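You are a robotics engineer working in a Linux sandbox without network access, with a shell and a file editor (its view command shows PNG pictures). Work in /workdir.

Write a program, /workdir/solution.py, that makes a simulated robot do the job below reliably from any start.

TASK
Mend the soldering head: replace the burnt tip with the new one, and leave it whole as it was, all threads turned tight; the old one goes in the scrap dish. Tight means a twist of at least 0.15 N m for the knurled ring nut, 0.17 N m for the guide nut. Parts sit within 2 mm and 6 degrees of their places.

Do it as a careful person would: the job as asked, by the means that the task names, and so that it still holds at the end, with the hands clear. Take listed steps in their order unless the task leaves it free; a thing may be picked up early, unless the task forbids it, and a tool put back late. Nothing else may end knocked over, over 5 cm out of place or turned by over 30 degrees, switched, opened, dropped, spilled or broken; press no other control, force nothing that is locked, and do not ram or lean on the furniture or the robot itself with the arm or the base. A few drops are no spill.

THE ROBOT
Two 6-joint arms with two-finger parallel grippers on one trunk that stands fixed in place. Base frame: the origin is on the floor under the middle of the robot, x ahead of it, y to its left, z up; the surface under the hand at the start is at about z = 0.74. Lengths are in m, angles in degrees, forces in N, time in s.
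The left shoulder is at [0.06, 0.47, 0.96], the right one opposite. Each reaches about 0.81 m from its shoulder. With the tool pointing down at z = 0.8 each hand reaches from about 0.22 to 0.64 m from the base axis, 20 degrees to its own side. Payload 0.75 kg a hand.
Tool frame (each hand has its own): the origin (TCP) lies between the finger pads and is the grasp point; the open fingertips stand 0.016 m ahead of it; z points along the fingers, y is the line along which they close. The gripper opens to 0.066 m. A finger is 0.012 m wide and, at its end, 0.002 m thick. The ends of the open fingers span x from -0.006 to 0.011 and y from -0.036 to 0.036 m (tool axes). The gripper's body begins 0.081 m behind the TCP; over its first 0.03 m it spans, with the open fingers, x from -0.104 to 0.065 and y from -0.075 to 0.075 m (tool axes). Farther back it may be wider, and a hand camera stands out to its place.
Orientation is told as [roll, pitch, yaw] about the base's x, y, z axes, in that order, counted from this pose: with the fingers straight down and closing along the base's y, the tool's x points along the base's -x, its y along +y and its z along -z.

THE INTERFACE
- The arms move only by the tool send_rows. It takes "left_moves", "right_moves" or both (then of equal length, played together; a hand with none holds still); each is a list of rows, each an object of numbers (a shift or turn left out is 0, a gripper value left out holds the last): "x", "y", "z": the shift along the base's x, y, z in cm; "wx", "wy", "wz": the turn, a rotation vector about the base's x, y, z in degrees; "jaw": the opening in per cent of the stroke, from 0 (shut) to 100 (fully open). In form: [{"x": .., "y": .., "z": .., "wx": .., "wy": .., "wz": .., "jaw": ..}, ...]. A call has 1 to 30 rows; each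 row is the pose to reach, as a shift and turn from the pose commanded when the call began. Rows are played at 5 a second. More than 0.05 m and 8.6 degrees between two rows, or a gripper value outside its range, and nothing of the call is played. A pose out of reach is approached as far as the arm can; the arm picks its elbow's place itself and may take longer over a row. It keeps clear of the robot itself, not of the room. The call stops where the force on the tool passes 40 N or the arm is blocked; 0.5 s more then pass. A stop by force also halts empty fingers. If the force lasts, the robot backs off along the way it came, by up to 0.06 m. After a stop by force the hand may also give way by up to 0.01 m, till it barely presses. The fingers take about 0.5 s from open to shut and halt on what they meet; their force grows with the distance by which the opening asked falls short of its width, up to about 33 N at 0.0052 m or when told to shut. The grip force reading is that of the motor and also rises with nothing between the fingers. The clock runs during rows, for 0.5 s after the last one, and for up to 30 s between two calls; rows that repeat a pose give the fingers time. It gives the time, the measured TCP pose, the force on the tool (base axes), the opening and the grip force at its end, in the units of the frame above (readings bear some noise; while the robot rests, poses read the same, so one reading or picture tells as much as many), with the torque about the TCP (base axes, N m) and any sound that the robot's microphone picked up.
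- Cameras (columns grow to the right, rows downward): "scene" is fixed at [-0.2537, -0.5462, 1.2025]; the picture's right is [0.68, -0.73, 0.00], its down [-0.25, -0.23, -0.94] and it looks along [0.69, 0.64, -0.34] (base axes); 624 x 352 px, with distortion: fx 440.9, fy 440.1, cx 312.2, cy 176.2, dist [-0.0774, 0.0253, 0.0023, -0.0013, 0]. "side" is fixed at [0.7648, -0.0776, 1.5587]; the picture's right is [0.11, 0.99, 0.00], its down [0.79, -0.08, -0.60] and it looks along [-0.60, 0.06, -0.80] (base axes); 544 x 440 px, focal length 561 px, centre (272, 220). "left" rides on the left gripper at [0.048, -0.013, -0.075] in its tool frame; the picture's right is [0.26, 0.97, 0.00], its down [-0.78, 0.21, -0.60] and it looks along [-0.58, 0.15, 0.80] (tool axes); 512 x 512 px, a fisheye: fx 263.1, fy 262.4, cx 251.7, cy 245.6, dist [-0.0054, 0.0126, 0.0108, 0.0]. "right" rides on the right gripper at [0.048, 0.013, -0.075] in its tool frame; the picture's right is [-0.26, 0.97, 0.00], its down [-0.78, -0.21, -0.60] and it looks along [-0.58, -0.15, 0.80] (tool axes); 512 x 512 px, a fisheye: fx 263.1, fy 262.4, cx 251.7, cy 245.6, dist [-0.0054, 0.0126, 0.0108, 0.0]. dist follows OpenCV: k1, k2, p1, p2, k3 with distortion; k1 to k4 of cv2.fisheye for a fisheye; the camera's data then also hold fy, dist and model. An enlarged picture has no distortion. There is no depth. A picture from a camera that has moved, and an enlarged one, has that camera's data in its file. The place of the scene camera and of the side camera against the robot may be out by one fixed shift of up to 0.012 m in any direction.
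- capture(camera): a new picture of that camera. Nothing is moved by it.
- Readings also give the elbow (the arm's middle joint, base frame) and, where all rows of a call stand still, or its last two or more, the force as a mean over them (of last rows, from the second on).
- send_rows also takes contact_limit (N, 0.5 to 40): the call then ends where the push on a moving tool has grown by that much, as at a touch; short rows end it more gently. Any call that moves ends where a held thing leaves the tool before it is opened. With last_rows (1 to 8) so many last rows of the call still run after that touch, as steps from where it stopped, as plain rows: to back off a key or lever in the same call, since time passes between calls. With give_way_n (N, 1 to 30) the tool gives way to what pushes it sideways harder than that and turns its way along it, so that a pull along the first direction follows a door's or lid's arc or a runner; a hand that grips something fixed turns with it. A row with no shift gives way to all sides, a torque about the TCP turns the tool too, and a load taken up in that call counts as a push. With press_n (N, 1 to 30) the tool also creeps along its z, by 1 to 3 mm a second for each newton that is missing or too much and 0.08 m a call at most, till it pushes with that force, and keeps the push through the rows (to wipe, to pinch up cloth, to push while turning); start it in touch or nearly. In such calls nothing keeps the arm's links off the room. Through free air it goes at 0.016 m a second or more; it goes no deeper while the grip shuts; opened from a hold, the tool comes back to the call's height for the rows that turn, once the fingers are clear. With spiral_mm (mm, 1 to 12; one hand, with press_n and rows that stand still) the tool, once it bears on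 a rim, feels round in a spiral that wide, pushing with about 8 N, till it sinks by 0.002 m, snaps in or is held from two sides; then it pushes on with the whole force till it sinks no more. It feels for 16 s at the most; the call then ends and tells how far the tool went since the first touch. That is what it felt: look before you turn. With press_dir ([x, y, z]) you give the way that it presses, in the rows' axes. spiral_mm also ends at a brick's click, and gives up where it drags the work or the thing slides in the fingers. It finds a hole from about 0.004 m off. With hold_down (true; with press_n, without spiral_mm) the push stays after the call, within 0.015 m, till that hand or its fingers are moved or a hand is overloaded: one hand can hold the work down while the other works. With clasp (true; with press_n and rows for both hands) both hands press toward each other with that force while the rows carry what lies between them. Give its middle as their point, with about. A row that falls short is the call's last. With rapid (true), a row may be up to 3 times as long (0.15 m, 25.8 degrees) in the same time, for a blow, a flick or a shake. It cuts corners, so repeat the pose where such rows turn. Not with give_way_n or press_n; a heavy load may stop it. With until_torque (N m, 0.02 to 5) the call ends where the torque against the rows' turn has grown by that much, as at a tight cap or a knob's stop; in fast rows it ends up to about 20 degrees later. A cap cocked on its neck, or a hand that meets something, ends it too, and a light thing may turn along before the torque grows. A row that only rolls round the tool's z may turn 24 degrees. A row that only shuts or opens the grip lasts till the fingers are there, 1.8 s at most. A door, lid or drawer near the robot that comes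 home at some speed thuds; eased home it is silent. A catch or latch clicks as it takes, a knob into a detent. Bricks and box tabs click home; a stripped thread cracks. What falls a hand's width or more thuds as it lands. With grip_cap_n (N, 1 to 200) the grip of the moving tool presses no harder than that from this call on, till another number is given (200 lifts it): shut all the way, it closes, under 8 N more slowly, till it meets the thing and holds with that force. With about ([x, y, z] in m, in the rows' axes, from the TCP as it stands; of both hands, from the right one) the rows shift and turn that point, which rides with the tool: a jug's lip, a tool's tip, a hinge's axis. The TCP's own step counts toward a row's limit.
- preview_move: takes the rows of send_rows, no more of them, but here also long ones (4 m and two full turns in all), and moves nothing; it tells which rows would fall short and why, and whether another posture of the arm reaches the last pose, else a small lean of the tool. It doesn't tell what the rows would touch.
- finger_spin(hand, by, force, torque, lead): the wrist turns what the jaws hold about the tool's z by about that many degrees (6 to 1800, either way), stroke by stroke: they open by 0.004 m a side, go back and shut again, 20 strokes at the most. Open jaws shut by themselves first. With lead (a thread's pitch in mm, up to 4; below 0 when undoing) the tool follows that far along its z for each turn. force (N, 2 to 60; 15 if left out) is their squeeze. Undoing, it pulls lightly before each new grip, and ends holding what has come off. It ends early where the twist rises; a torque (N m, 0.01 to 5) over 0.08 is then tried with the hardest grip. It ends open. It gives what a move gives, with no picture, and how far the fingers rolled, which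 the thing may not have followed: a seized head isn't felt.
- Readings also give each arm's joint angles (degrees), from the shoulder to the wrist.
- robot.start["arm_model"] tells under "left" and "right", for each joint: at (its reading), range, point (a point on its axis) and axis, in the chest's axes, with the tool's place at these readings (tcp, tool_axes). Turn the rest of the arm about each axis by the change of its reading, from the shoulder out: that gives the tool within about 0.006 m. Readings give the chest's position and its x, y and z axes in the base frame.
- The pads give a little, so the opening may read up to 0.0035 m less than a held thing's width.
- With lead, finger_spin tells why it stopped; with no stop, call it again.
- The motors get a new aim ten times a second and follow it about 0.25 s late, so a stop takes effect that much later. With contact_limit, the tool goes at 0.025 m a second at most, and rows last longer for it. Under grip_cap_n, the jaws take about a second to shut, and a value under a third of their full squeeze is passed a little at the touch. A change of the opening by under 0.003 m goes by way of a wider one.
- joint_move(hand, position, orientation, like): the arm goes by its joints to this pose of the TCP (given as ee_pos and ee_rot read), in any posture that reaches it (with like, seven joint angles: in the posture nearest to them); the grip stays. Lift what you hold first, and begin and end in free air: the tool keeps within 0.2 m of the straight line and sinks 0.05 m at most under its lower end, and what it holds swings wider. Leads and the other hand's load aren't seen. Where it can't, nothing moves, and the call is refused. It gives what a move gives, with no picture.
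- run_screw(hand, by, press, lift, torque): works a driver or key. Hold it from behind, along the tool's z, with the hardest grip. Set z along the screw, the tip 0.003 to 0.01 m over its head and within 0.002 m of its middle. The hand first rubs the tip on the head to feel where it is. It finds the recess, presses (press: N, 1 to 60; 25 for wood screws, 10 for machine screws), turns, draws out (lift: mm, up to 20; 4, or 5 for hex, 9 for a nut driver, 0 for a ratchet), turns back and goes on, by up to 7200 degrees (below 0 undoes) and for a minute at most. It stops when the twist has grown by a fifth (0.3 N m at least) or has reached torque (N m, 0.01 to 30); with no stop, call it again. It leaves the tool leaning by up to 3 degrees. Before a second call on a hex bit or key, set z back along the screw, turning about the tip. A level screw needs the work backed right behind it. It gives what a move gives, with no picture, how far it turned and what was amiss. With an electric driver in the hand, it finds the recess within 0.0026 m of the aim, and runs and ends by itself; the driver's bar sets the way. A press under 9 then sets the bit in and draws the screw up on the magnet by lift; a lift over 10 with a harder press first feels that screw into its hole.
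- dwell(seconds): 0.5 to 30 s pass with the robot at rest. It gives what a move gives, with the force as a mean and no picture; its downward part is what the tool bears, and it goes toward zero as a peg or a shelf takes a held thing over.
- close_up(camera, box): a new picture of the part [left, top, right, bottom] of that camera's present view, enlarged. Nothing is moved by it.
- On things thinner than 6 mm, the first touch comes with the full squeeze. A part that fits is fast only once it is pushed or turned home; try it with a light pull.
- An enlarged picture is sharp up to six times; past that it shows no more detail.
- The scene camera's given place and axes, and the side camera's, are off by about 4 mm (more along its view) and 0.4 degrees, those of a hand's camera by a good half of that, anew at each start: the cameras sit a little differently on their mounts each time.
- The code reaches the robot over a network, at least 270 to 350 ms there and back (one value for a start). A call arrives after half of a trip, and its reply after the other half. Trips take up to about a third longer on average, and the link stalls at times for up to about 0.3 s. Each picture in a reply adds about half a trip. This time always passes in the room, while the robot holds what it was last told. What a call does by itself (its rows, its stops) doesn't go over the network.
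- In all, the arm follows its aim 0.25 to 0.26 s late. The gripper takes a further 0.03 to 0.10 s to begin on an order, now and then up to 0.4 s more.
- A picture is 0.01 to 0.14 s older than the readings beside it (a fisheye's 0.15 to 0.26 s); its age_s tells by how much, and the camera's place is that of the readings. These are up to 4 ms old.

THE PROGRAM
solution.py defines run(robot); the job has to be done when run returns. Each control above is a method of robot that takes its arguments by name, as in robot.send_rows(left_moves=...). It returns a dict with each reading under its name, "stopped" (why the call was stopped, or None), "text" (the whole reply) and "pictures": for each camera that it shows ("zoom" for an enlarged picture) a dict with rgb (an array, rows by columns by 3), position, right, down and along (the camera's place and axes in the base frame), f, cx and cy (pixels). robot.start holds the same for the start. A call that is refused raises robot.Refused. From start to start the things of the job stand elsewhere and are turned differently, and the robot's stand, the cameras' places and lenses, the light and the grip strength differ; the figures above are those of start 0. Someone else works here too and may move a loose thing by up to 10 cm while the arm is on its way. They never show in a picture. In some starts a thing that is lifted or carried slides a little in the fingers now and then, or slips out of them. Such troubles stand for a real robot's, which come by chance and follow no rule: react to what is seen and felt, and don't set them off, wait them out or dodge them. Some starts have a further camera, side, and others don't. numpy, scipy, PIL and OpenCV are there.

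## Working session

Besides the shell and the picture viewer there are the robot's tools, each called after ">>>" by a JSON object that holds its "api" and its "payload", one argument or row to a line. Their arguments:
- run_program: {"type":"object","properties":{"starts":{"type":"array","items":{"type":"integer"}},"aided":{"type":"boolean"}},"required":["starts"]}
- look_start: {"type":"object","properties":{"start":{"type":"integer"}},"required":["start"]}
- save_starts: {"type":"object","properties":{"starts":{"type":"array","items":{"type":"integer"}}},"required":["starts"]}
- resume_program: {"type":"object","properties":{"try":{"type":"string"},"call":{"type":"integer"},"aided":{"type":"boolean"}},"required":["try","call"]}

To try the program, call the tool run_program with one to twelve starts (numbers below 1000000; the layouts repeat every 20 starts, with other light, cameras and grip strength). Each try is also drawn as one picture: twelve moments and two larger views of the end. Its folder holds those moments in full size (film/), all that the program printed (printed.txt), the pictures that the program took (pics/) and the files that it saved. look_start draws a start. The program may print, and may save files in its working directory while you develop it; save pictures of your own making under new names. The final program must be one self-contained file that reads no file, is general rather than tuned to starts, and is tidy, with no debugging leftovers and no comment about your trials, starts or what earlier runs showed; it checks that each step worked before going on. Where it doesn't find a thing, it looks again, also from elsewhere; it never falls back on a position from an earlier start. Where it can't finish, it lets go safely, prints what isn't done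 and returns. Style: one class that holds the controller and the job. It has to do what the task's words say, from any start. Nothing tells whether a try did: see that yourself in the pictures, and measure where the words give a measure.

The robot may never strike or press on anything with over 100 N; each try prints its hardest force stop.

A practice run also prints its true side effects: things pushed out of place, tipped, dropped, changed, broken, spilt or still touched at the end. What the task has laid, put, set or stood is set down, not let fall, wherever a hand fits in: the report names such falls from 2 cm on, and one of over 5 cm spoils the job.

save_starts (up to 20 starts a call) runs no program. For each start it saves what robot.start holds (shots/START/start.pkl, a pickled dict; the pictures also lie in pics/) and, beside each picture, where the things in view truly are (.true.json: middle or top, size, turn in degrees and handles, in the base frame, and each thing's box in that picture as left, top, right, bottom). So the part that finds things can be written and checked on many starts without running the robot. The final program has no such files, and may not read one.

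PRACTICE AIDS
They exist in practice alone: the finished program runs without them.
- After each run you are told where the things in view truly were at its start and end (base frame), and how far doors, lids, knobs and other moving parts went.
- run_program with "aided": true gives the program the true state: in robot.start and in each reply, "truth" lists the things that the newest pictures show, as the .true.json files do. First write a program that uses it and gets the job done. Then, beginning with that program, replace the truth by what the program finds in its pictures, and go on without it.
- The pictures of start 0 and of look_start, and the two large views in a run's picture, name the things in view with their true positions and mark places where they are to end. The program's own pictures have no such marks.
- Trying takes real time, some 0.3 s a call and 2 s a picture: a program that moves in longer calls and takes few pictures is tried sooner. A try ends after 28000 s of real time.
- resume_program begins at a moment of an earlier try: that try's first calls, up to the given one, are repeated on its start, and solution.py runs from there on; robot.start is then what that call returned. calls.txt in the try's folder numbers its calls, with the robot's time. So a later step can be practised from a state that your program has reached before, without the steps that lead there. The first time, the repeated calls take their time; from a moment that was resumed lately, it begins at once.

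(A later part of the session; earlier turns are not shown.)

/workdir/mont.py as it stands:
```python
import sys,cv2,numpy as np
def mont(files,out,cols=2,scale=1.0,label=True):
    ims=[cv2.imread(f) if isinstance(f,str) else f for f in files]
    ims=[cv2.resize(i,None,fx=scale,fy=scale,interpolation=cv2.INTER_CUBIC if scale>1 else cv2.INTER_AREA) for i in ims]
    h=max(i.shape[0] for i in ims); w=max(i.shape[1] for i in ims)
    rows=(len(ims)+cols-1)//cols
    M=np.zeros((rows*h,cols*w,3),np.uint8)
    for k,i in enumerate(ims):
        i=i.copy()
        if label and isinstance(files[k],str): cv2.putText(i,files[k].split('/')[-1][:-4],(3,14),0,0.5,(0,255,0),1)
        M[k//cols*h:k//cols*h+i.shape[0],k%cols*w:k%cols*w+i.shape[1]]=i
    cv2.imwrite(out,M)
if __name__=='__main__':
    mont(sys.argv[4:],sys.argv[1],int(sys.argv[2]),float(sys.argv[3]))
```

>>> {"api": "run_program", "payload": {
  "starts": [8],
  "aided": true
}}

```text
start 8: the program ran to its end; ended at 87 s after 88 calls; force stops 0; side effects: none; picture: runs/004_start8/film.png
truly, at the start (base frame, m): new tip middle [0.4, -0.04, 0.778], turned -90.0 degrees; tip sleeve middle [0.35, 0.14, 0.852], turned -90.0 degrees; wire guide middle [0.35, 0.098, 0.878], turned -90.0 degrees; knurled ring nut middle [0.35, 0.14, 0.833], turned -90.0 degrees; guide nut middle [0.35, 0.07, 0.865], turned -90.0 degrees; burnt tip middle [0.35, 0.14, 0.862], turned -90.0 degrees; scrap dish top [0.4, -0.138, 0.752], turned 88.0 degrees; service stand middle [0.35, 0.14, 0.809], turned -90.0 degrees; brown kit board middle [0.35, 0.12, 0.751], turned -90.0 degrees; scrap dish middle [0.4, -0.138, 0.758], turned 88.0 degrees; soldering head leaflet middle [0.6, 0.072, 0.873], turned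 -86.0 degrees
truly, at the end (base frame, m): new tip middle [0.4, -0.04, 0.778], turned -90.0 degrees; tip sleeve middle [0.35, 0.14, 0.852], turned -90.0 degrees; wire guide middle [0.35, 0.098, 0.878], turned -90.0 degrees; knurled ring nut middle [0.35, 0.14, 0.833], turned -90.0 degrees; guide nut middle [0.35, 0.07, 0.865], turned -90.0 degrees; burnt tip middle [0.35, 0.14, 0.862], turned -90.0 degrees; scrap dish top [0.4, -0.138, 0.752], turned 88.0 degrees; scrap dish middle [0.4, -0.138, 0.758], turned 88.0 degrees; service stand middle [0.35, 0.14, 0.809], turned -90.0 degrees; brown kit board middle [0.35, 0.12, 0.751], turned -90.0 degrees; soldering head leaflet middle [0.6, 0.072, 0.873], turned -86.0 degrees
right [ 0.37 -0.2   1.05] -> 6.8 [0.3699, -0.1972, 1.0469] [-0.9, 0.9, 0.0] [5.2, 5.4, 1.9] 0.0659 None
left [0.35 0.14 0.97] -> 9.0 [0.3509, 0.1424, 0.9755] [-0.4, -0.5, -0.2] [-0.2, 1.0, 2.0] 0.0659 None
left [0.35 0.14 0.92] -> 12.6 [0.3514, 0.1417, 0.9241] [-0.4, -0.5, 0.0] [0.1, -0.5, 2.8] 0.0659 None
left [0.32 0.14 0.92] -> 16.0 [0.3194, 0.1418, 0.9126] [0.7, 0.2, -0.4] [4.4, -5.6, -0.3] 0.0659 None
left [0.35 0.09 0.94] -> 19.7 [0.3495, 0.0943, 0.9399] [0.1, -0.2, -0.1] [-4.2, 5.8, -1.2] 0.0659 None
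left [0.35 0.09 0.94] -> 24.3 [0.3477, 0.0915, 0.9404] [-0.6, 0.3, -44.4] [-3.1, 6.5, -1.6] 0.0659 None
left [0.35 0.14 0.94] -> 28.9 [0.3497, 0.1403, 0.9335] [-1.9, 0.4, -90.1] [4.8, -6.2, -0.3] 0.0659 None
left [0.35 0.2  0.9 ] -> 32.7 [0.3468, 0.1998, 0.896] [-1.9, 0.2, -90.0] [3.2, -2.1, -2.0] 0.0659 None
left [0.35 0.17 0.94] -> 40.3 [0.3484, 0.1729, 0.9374] [0.6, -0.6, 44.7] [-3.4, 2.5, -1.3] 0.0659 None
left [0.35 0.29 0.95] -> 44.9 [0.3502, 0.2889, 0.95] [0.2, 0.2, 0.2] [4.9, -3.0, 0.0] 0.0659 None
left [0.35 0.29 0.86] -> 48.0 [0.3507, 0.2914, 0.8659] [-0.4, -0.8, 0.1] [1.7, -0.9, 1.6] 0.0659 None
left [0.4  0.29 0.82] -> 51.0 [0.3941, 0.2911, 0.8227] [0.0, 0.0, 0.2] [-3.3, 1.7, 1.5] 0.0659 None
left [0.35 0.34 1.  ] -> 54.7 [0.3467, 0.3397, 0.9949] [0.2, 0.6, 0.2] [0.6, -0.2, -2.9] 0.0659 None
right [ 0.4  -0.04  0.95] -> 57.9 [0.3983, -0.0426, 0.9517] [0.1, 0.0, 0.3] [-6.5, -7.9, -2.2] 0.0659 None
right [ 0.4  -0.04  0.85] -> 61.4 [0.3989, -0.0422, 0.8555] [0.4, -0.3, 0.2] [-0.6, 0.7, 2.4] 0.0659 None
right [ 0.4  -0.04  0.85] -> 66.0 [0.3964, -0.0437, 0.8527] [1.2, 0.6, 59.7] [-4.9, -5.6, -0.8] 0.0659 None
right [0.35 0.   0.92] -> 69.5 [0.3514, -0.0024, 0.921] [1.8, 0.4, 89.9] [-6.3, -8.4, -1.3] 0.0659 None
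right [ 0.37 -0.16  1.  ] -> 74.6 [0.3715, -0.1586, 0.9968] [0.1, 0.5, 0.5] [5.0, 4.5, 0.7] 0.0659 None
left [0.35 0.34 1.  ] -> 76.4 [0.3482, 0.3395, 0.9993] [-0.1, 0.2, 0.2] [1.6, -0.1, -1.1] 0.0659 None
left [0.35 0.34 1.  ] -> 78.9 [0.3477, 0.3398, 0.9996] [-0.2, 0.4, 0.2] [-1.8, 0.0, -1.8] 0.04 None
left [0.35 0.34 1.  ] -> 81.4 [0.3481, 0.3395, 0.9999] [-0.2, 0.3, 0.2] [1.8, -0.9, -0.1] 0.0259 None
left [0.35 0.34 1.  ] -> 83.8 [0.3482, 0.3396, 1.0] [-0.2, 0.2, 0.2] [0.7, 0.0, -0.1] 0.0131 None
left [0.35 0.34 1.  ] -> 86.3 [0.3484, 0.3397, 1.0002] [-0.2, 0.2, 0.2] [0.5, 0.4, -0.9] 0.0 None
```

```bash
cd /workdir; R=$(ls -d runs/* | tail -1); ls $R; python3 - <<EOF
import pickle
from mont import mont
S=pickle.load(open('$R/shots.pkl','rb'))
ims=[s['pic']['rgb'][:,:,::-1] for s in S if not s.get('zoom')]
mont(ims,'v/a.png',5,0.75)
EOF
```

```text
calls.txt
film
film.png
pics
printed.txt
shots.pkl
solution.py
```

View /workdir/v/a.png

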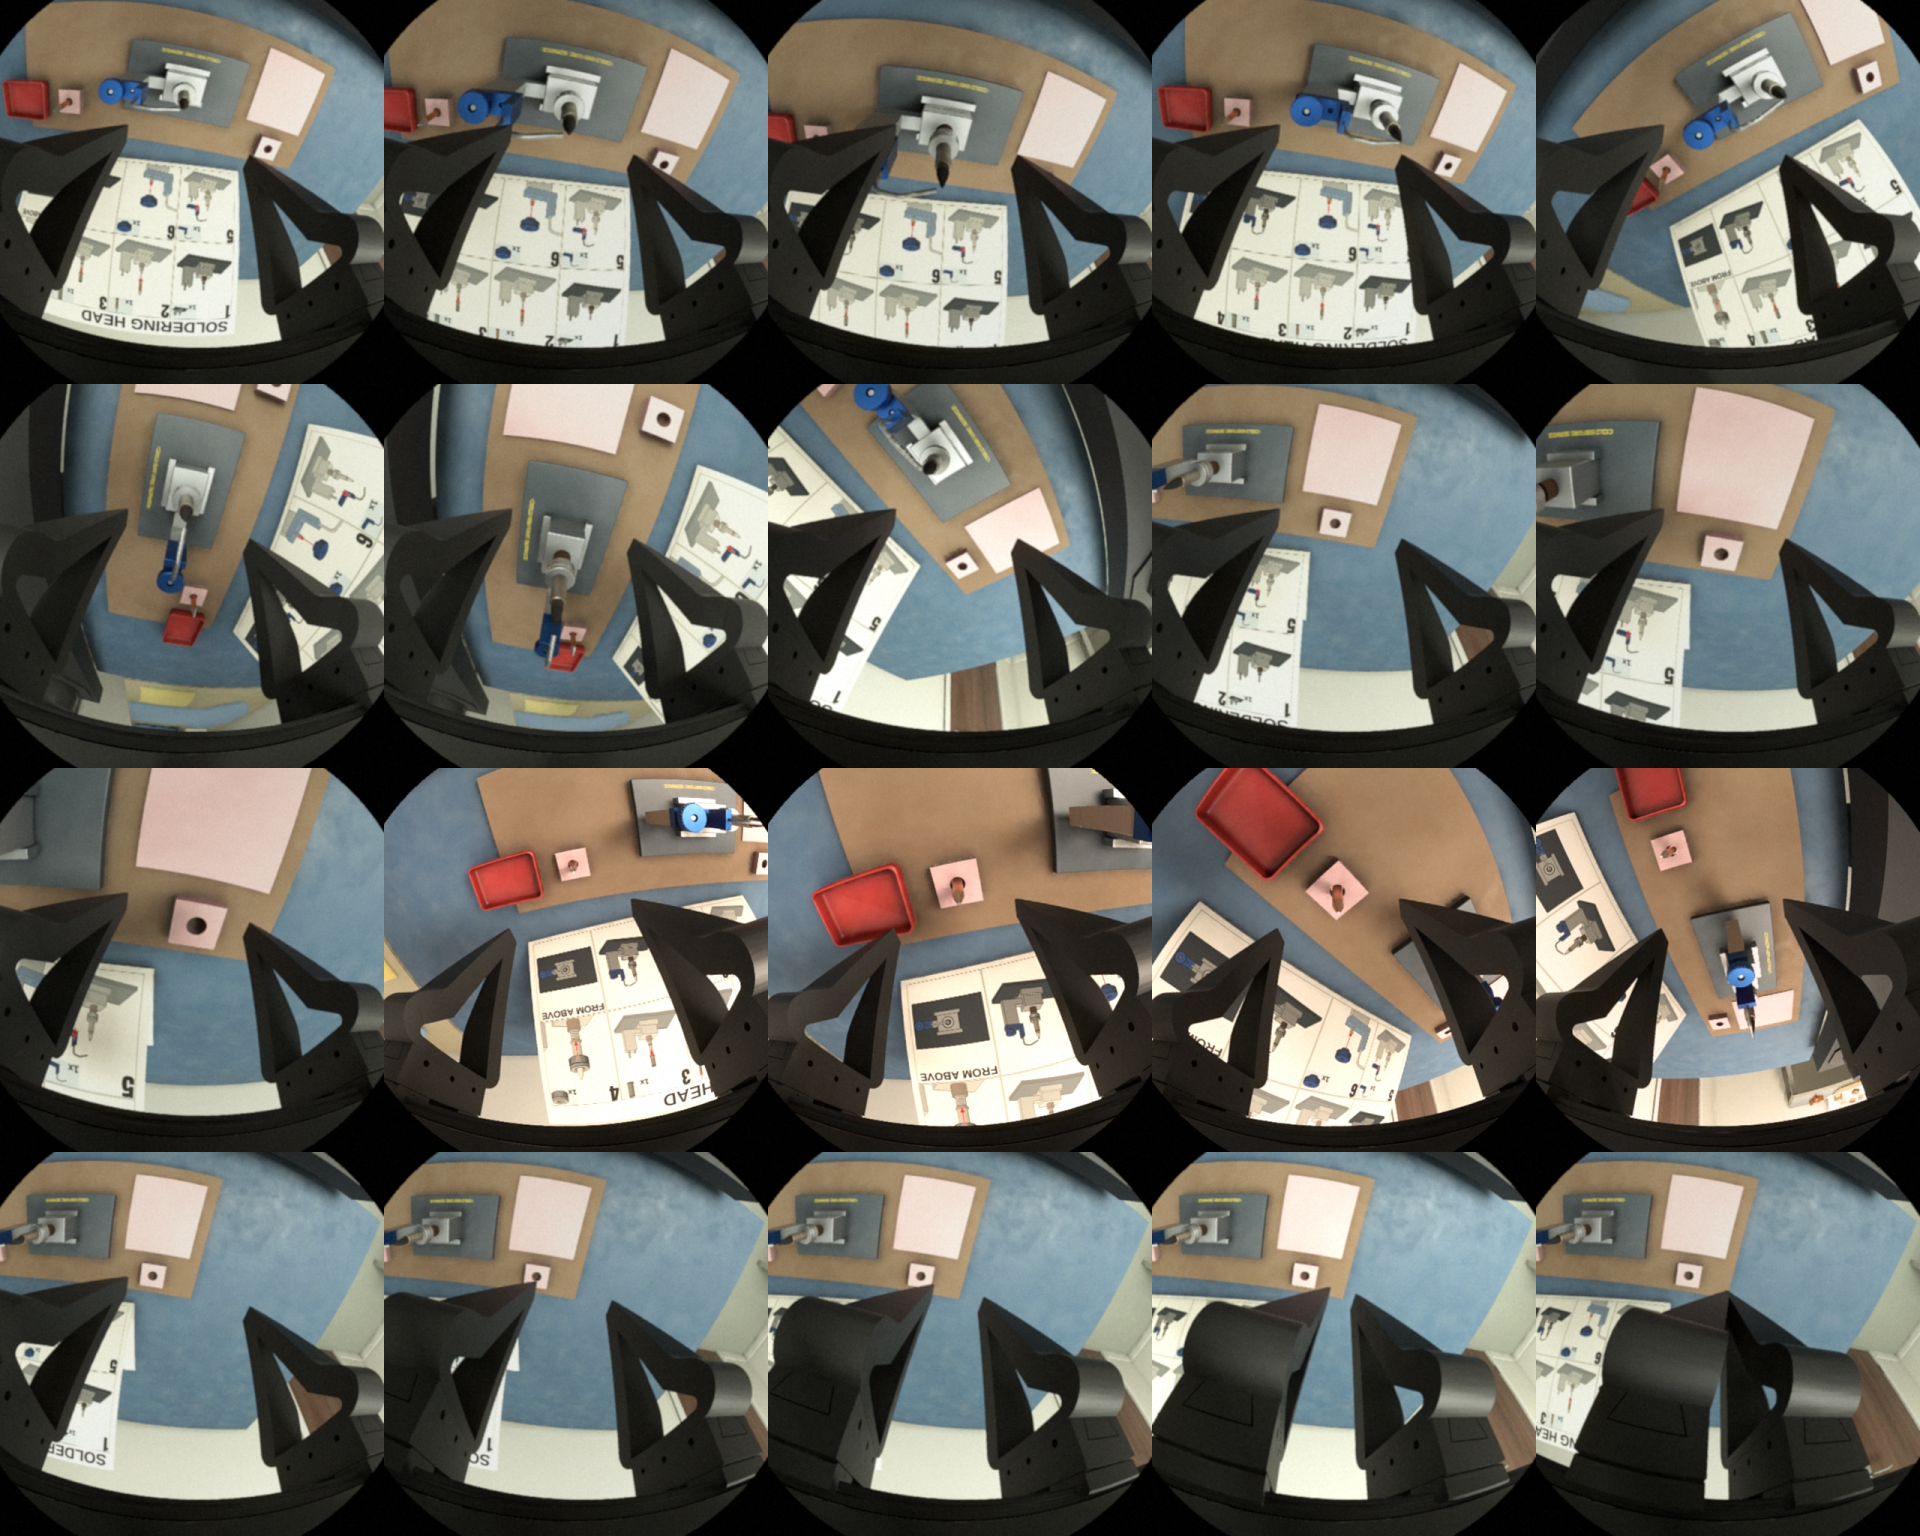

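```bash
cd /workdir; cat > tri.py <<'EOF'
import json,numpy as np
def cam(n):
    c=json.load(open(f'runs/002_start0/pics/{n:03d}_zoom.json'));return {k:np.array(v) if isinstance(v,list) else v for k,v in c.items()}
OFF={4:(749,420,1.2),6:(749,840,1.2),5:(0,840,1.2),7:(0,0,1.3),8:(811,0,1.3),9:(0,572,1.3),10:(811,572,1.3),11:(0,1144,1.3),13:(811,1144,1.3)}
def ray(n,u,v):
    c=cam(n);ox,oy,s=OFF[n];u=(u-ox)/s;v=(v-oy)/s
    d=c['along']+c['right']*(u-c['cx'])/c['f']+c['down']*(v-c['cy'])/c['f']
    return c['position']*1000-np.array([350,40,0])+COR[n in(8,9,10,11)],d/np.linalg.norm(d)
COR={True:np.zeros(3),False:np.zeros(3)}
for k,(n,u,v) in {True:(9,543,686),False:(7,339,75)}.items():
    o,d=ray(n,u,v);P=np.array([0,0,892.]);COR[k]=P-(o+d*((P-o)@d));print(COR[k])
def pl(n,u,v,ax,val):
    o,d=ray(n,u,v);return np.round(o+d*(val-o[ax])/d[ax],1)
def tr(*a):
    A=np.zeros((3,3));b=np.zeros(3)
    for x in a:
        o,d=ray(*x);M=np.eye(3)-np.outer(d,d);A+=M;b+=M@o
    return np.round(np.linalg.solve(A,b),1)
print('base',tr((8,879,208),(6,1161,1222)),tr((8,1388,160),(6,929,1125)),tr((8,913,517),(6,1296,1152)))
print('body',tr((9,365,872),(7,358,421)),tr((9,618,848),(7,233,369)))
print('rail',pl(6,1034,1103,1,25),pl(6,1114,1142,1,-25),pl(8,1081,390,1,-25),pl(8,1273,374,1,25),pl(8,1080,370,1,-25))
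print('post',pl(9,92,1042,0,9),pl(9,268,1022,0,9),pl(9,95,1078,0,9),pl(9,376,1017,0,9),pl(9,79,903,0,9),pl(9,324,882,0,9),pl(9,78,876,0,9),pl(9,328,779,0,9),pl(9,287,783,0,9),pl(9,279,700,0,-9))
print('post',pl(7,446,284,0,-9),pl(7,420,276,0,-9),pl(7,422,153,0,-9),pl(7,545,321,0,-9),pl(7,545,291,0,-9),pl(4,1032,808,0,-9))
print('wire',tr((9,526,679),(7,349,64)),tr((9,410,657),(7,403,49)),tr((9,304,745),(7,453,150)),pl(7,452,80,0,0),pl(7,445,68,0,0),'pin',pl(9,239,817,2,858))
print('axis',[pl(7,340,v,0,0)[2] for v in (75,138,150,250,262,275,305,325,372)])
print('pad',pl(11,124,1162,2,749),pl(11,208,1487,2,749),pl(11,541,1453,2,749))
print('holder',tr((11,337,1510),(7,137,303)),tr((11,461,1498),(7,49,270)),tr((11,371,1632),(7,220,268)),tr((11,416,1562),(7,134,268)))
print('newtip',tr((10,997,798),(13,1270,1516)),tr((10,1209,778),(13,1112,1447)),tr((10,1003,997),(13,1372,1443)),tr((10,1084,776),(13,1256,1258)))
EOF
python3 tri.py
```

```text
[ 0.01490761 -2.51714782 -0.46310331]
[1.60967977 1.3742239  5.60837455]
base [-52.5 -84.6 761.2] [-56.2  84.4 754.6] [ 53.3 -84.5 756.8]
body [-17.9 -24.1 803.2] [-18.   24.4 802.9]
rail [-31.7  25.  779.1] [-22.7 -25.  770.8] [  4.7 -25.  733. ] [ 37.8  25.  797.9] [ 5.000e-01 -2.500e+01  7.388e+02]
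post [  9.  -79.1 796.2] [  9.  -46.1 797.5] [  9.  -78.6 781.9] [  9.  -25.7 795.4] [  9.  -81.3 848.3] [  9.  -37.5 847.6] [  9.  -81.5 857.7] [  9.  -38.2 882.8] [  9.  -45.3 882.7] [ -9.  -44.3 880.8]
post [ -9.  -47.4 848. ] [ -9.  -38.1 847.4] [ -9.  -38.7 882.7] [ -9.  -81.7 848.1] [ -9.  -81.5 856.5] [ -9.  -81.9 780.4]
wire [ 6.000e-01 -3.300e+00  8.958e+02] [  0.  -23.7 905.3] [ 7.000e-01 -4.100e+01  8.812e+02] [  0.  -41.  901.1] [  0.  -38.5 903.8] pin [ 2.00e-01 -5.19e+01  8.58e+02]
axis [np.float64(892.1), np.float64(873.8), np.float64(870.3), np.float64(840.7), np.float64(837.1), np.float64(833.1), np.float64(824.1), np.float64(818.0), np.float64(803.6)]
pad [-91.  109.9 749. ] [ 33.1 110.  749. ] [ 32.7 219.2 749. ]
holder [ 52.5 143.2 763.1] [ 51.6 183.8 762.2] [ 91.8 144.3 761.7] [ 71.3 163.9 762.5]
newtip [  29.5 -199.7  760.2] [  29.6 -159.5  760.3] [  69.3 -199.6  760.4] [  49.2 -179.7  806.2]
```

```bash
cd /workdir; python3 - <<EOF
import pickle
from mont import mont
S=pickle.load(open('runs/004_start8/shots.pkl','rb'))
print([(i,s['cam'],int(s['pic']['f'])) for i,s in enumerate(S)])
mont([S[i]['pic']['rgb'][:,:,::-1] for i in (1,2,6,7,15,16,17,36,40)],'v/a.png',3,1.0)
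EOF
```

```text
[(0, 'scene', 835), (1, 'scene', 2119), (2, 'scene', 1674), (3, 'scene', 2545), (4, 'scene', 1341), (5, 'side', 1251), (6, 'side', 3135), (7, 'side', 2492), (8, 'side', 3762), (9, 'side', 2052), (10, 'left', 263), (11, 'left', 312), (12, 'left', 985), (13, 'left', 829), (14, 'left', 263), (15, 'left', 330), (16, 'left', 1049), (17, 'left', 850), (18, 'left', 263), (19, 'left', 376), (20, 'left', 1156), (21, 'left', 923), (22, 'left', 263), (23, 'left', 346), (24, 'left', 1016), (25, 'left', 1021), (26, 'left', 263), (27, 'left', 308), (28, 'left', 837), (29, 'left', 1066), (30, 'left', 263), (31, 'left', 378), (32, 'left', 1050), (33, 'left', 1169), (34, 'left', 263), (35, 'left', 400), (36, 'left', 1155), (37, 'left', 1013), (38, 'left', 263), (39, 'left', 296), (40, 'left', 851), (41, 'left', 534), (42, 'left', 263), (43, 'left', 339), (44, 'left', 263), (45, 'left', 363), (46, 'left', 263), (47, 'left', 324), (48, 'right', 263), (49, 'right', 863), (50, 'right', 285), (51, 'right', 263), (52, 'right', 961), (53, 'right', 286), (54, 'right', 263), (55, 'right', 985), (56, 'right', 394), (57, 'right', 263), (58, 'right', 712), (59, 'right', 750), (60, 'left', 263), (61, 'left', 263), (62, 'left', 263), (63, 'left', 263), (64, 'left', 263)]
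```

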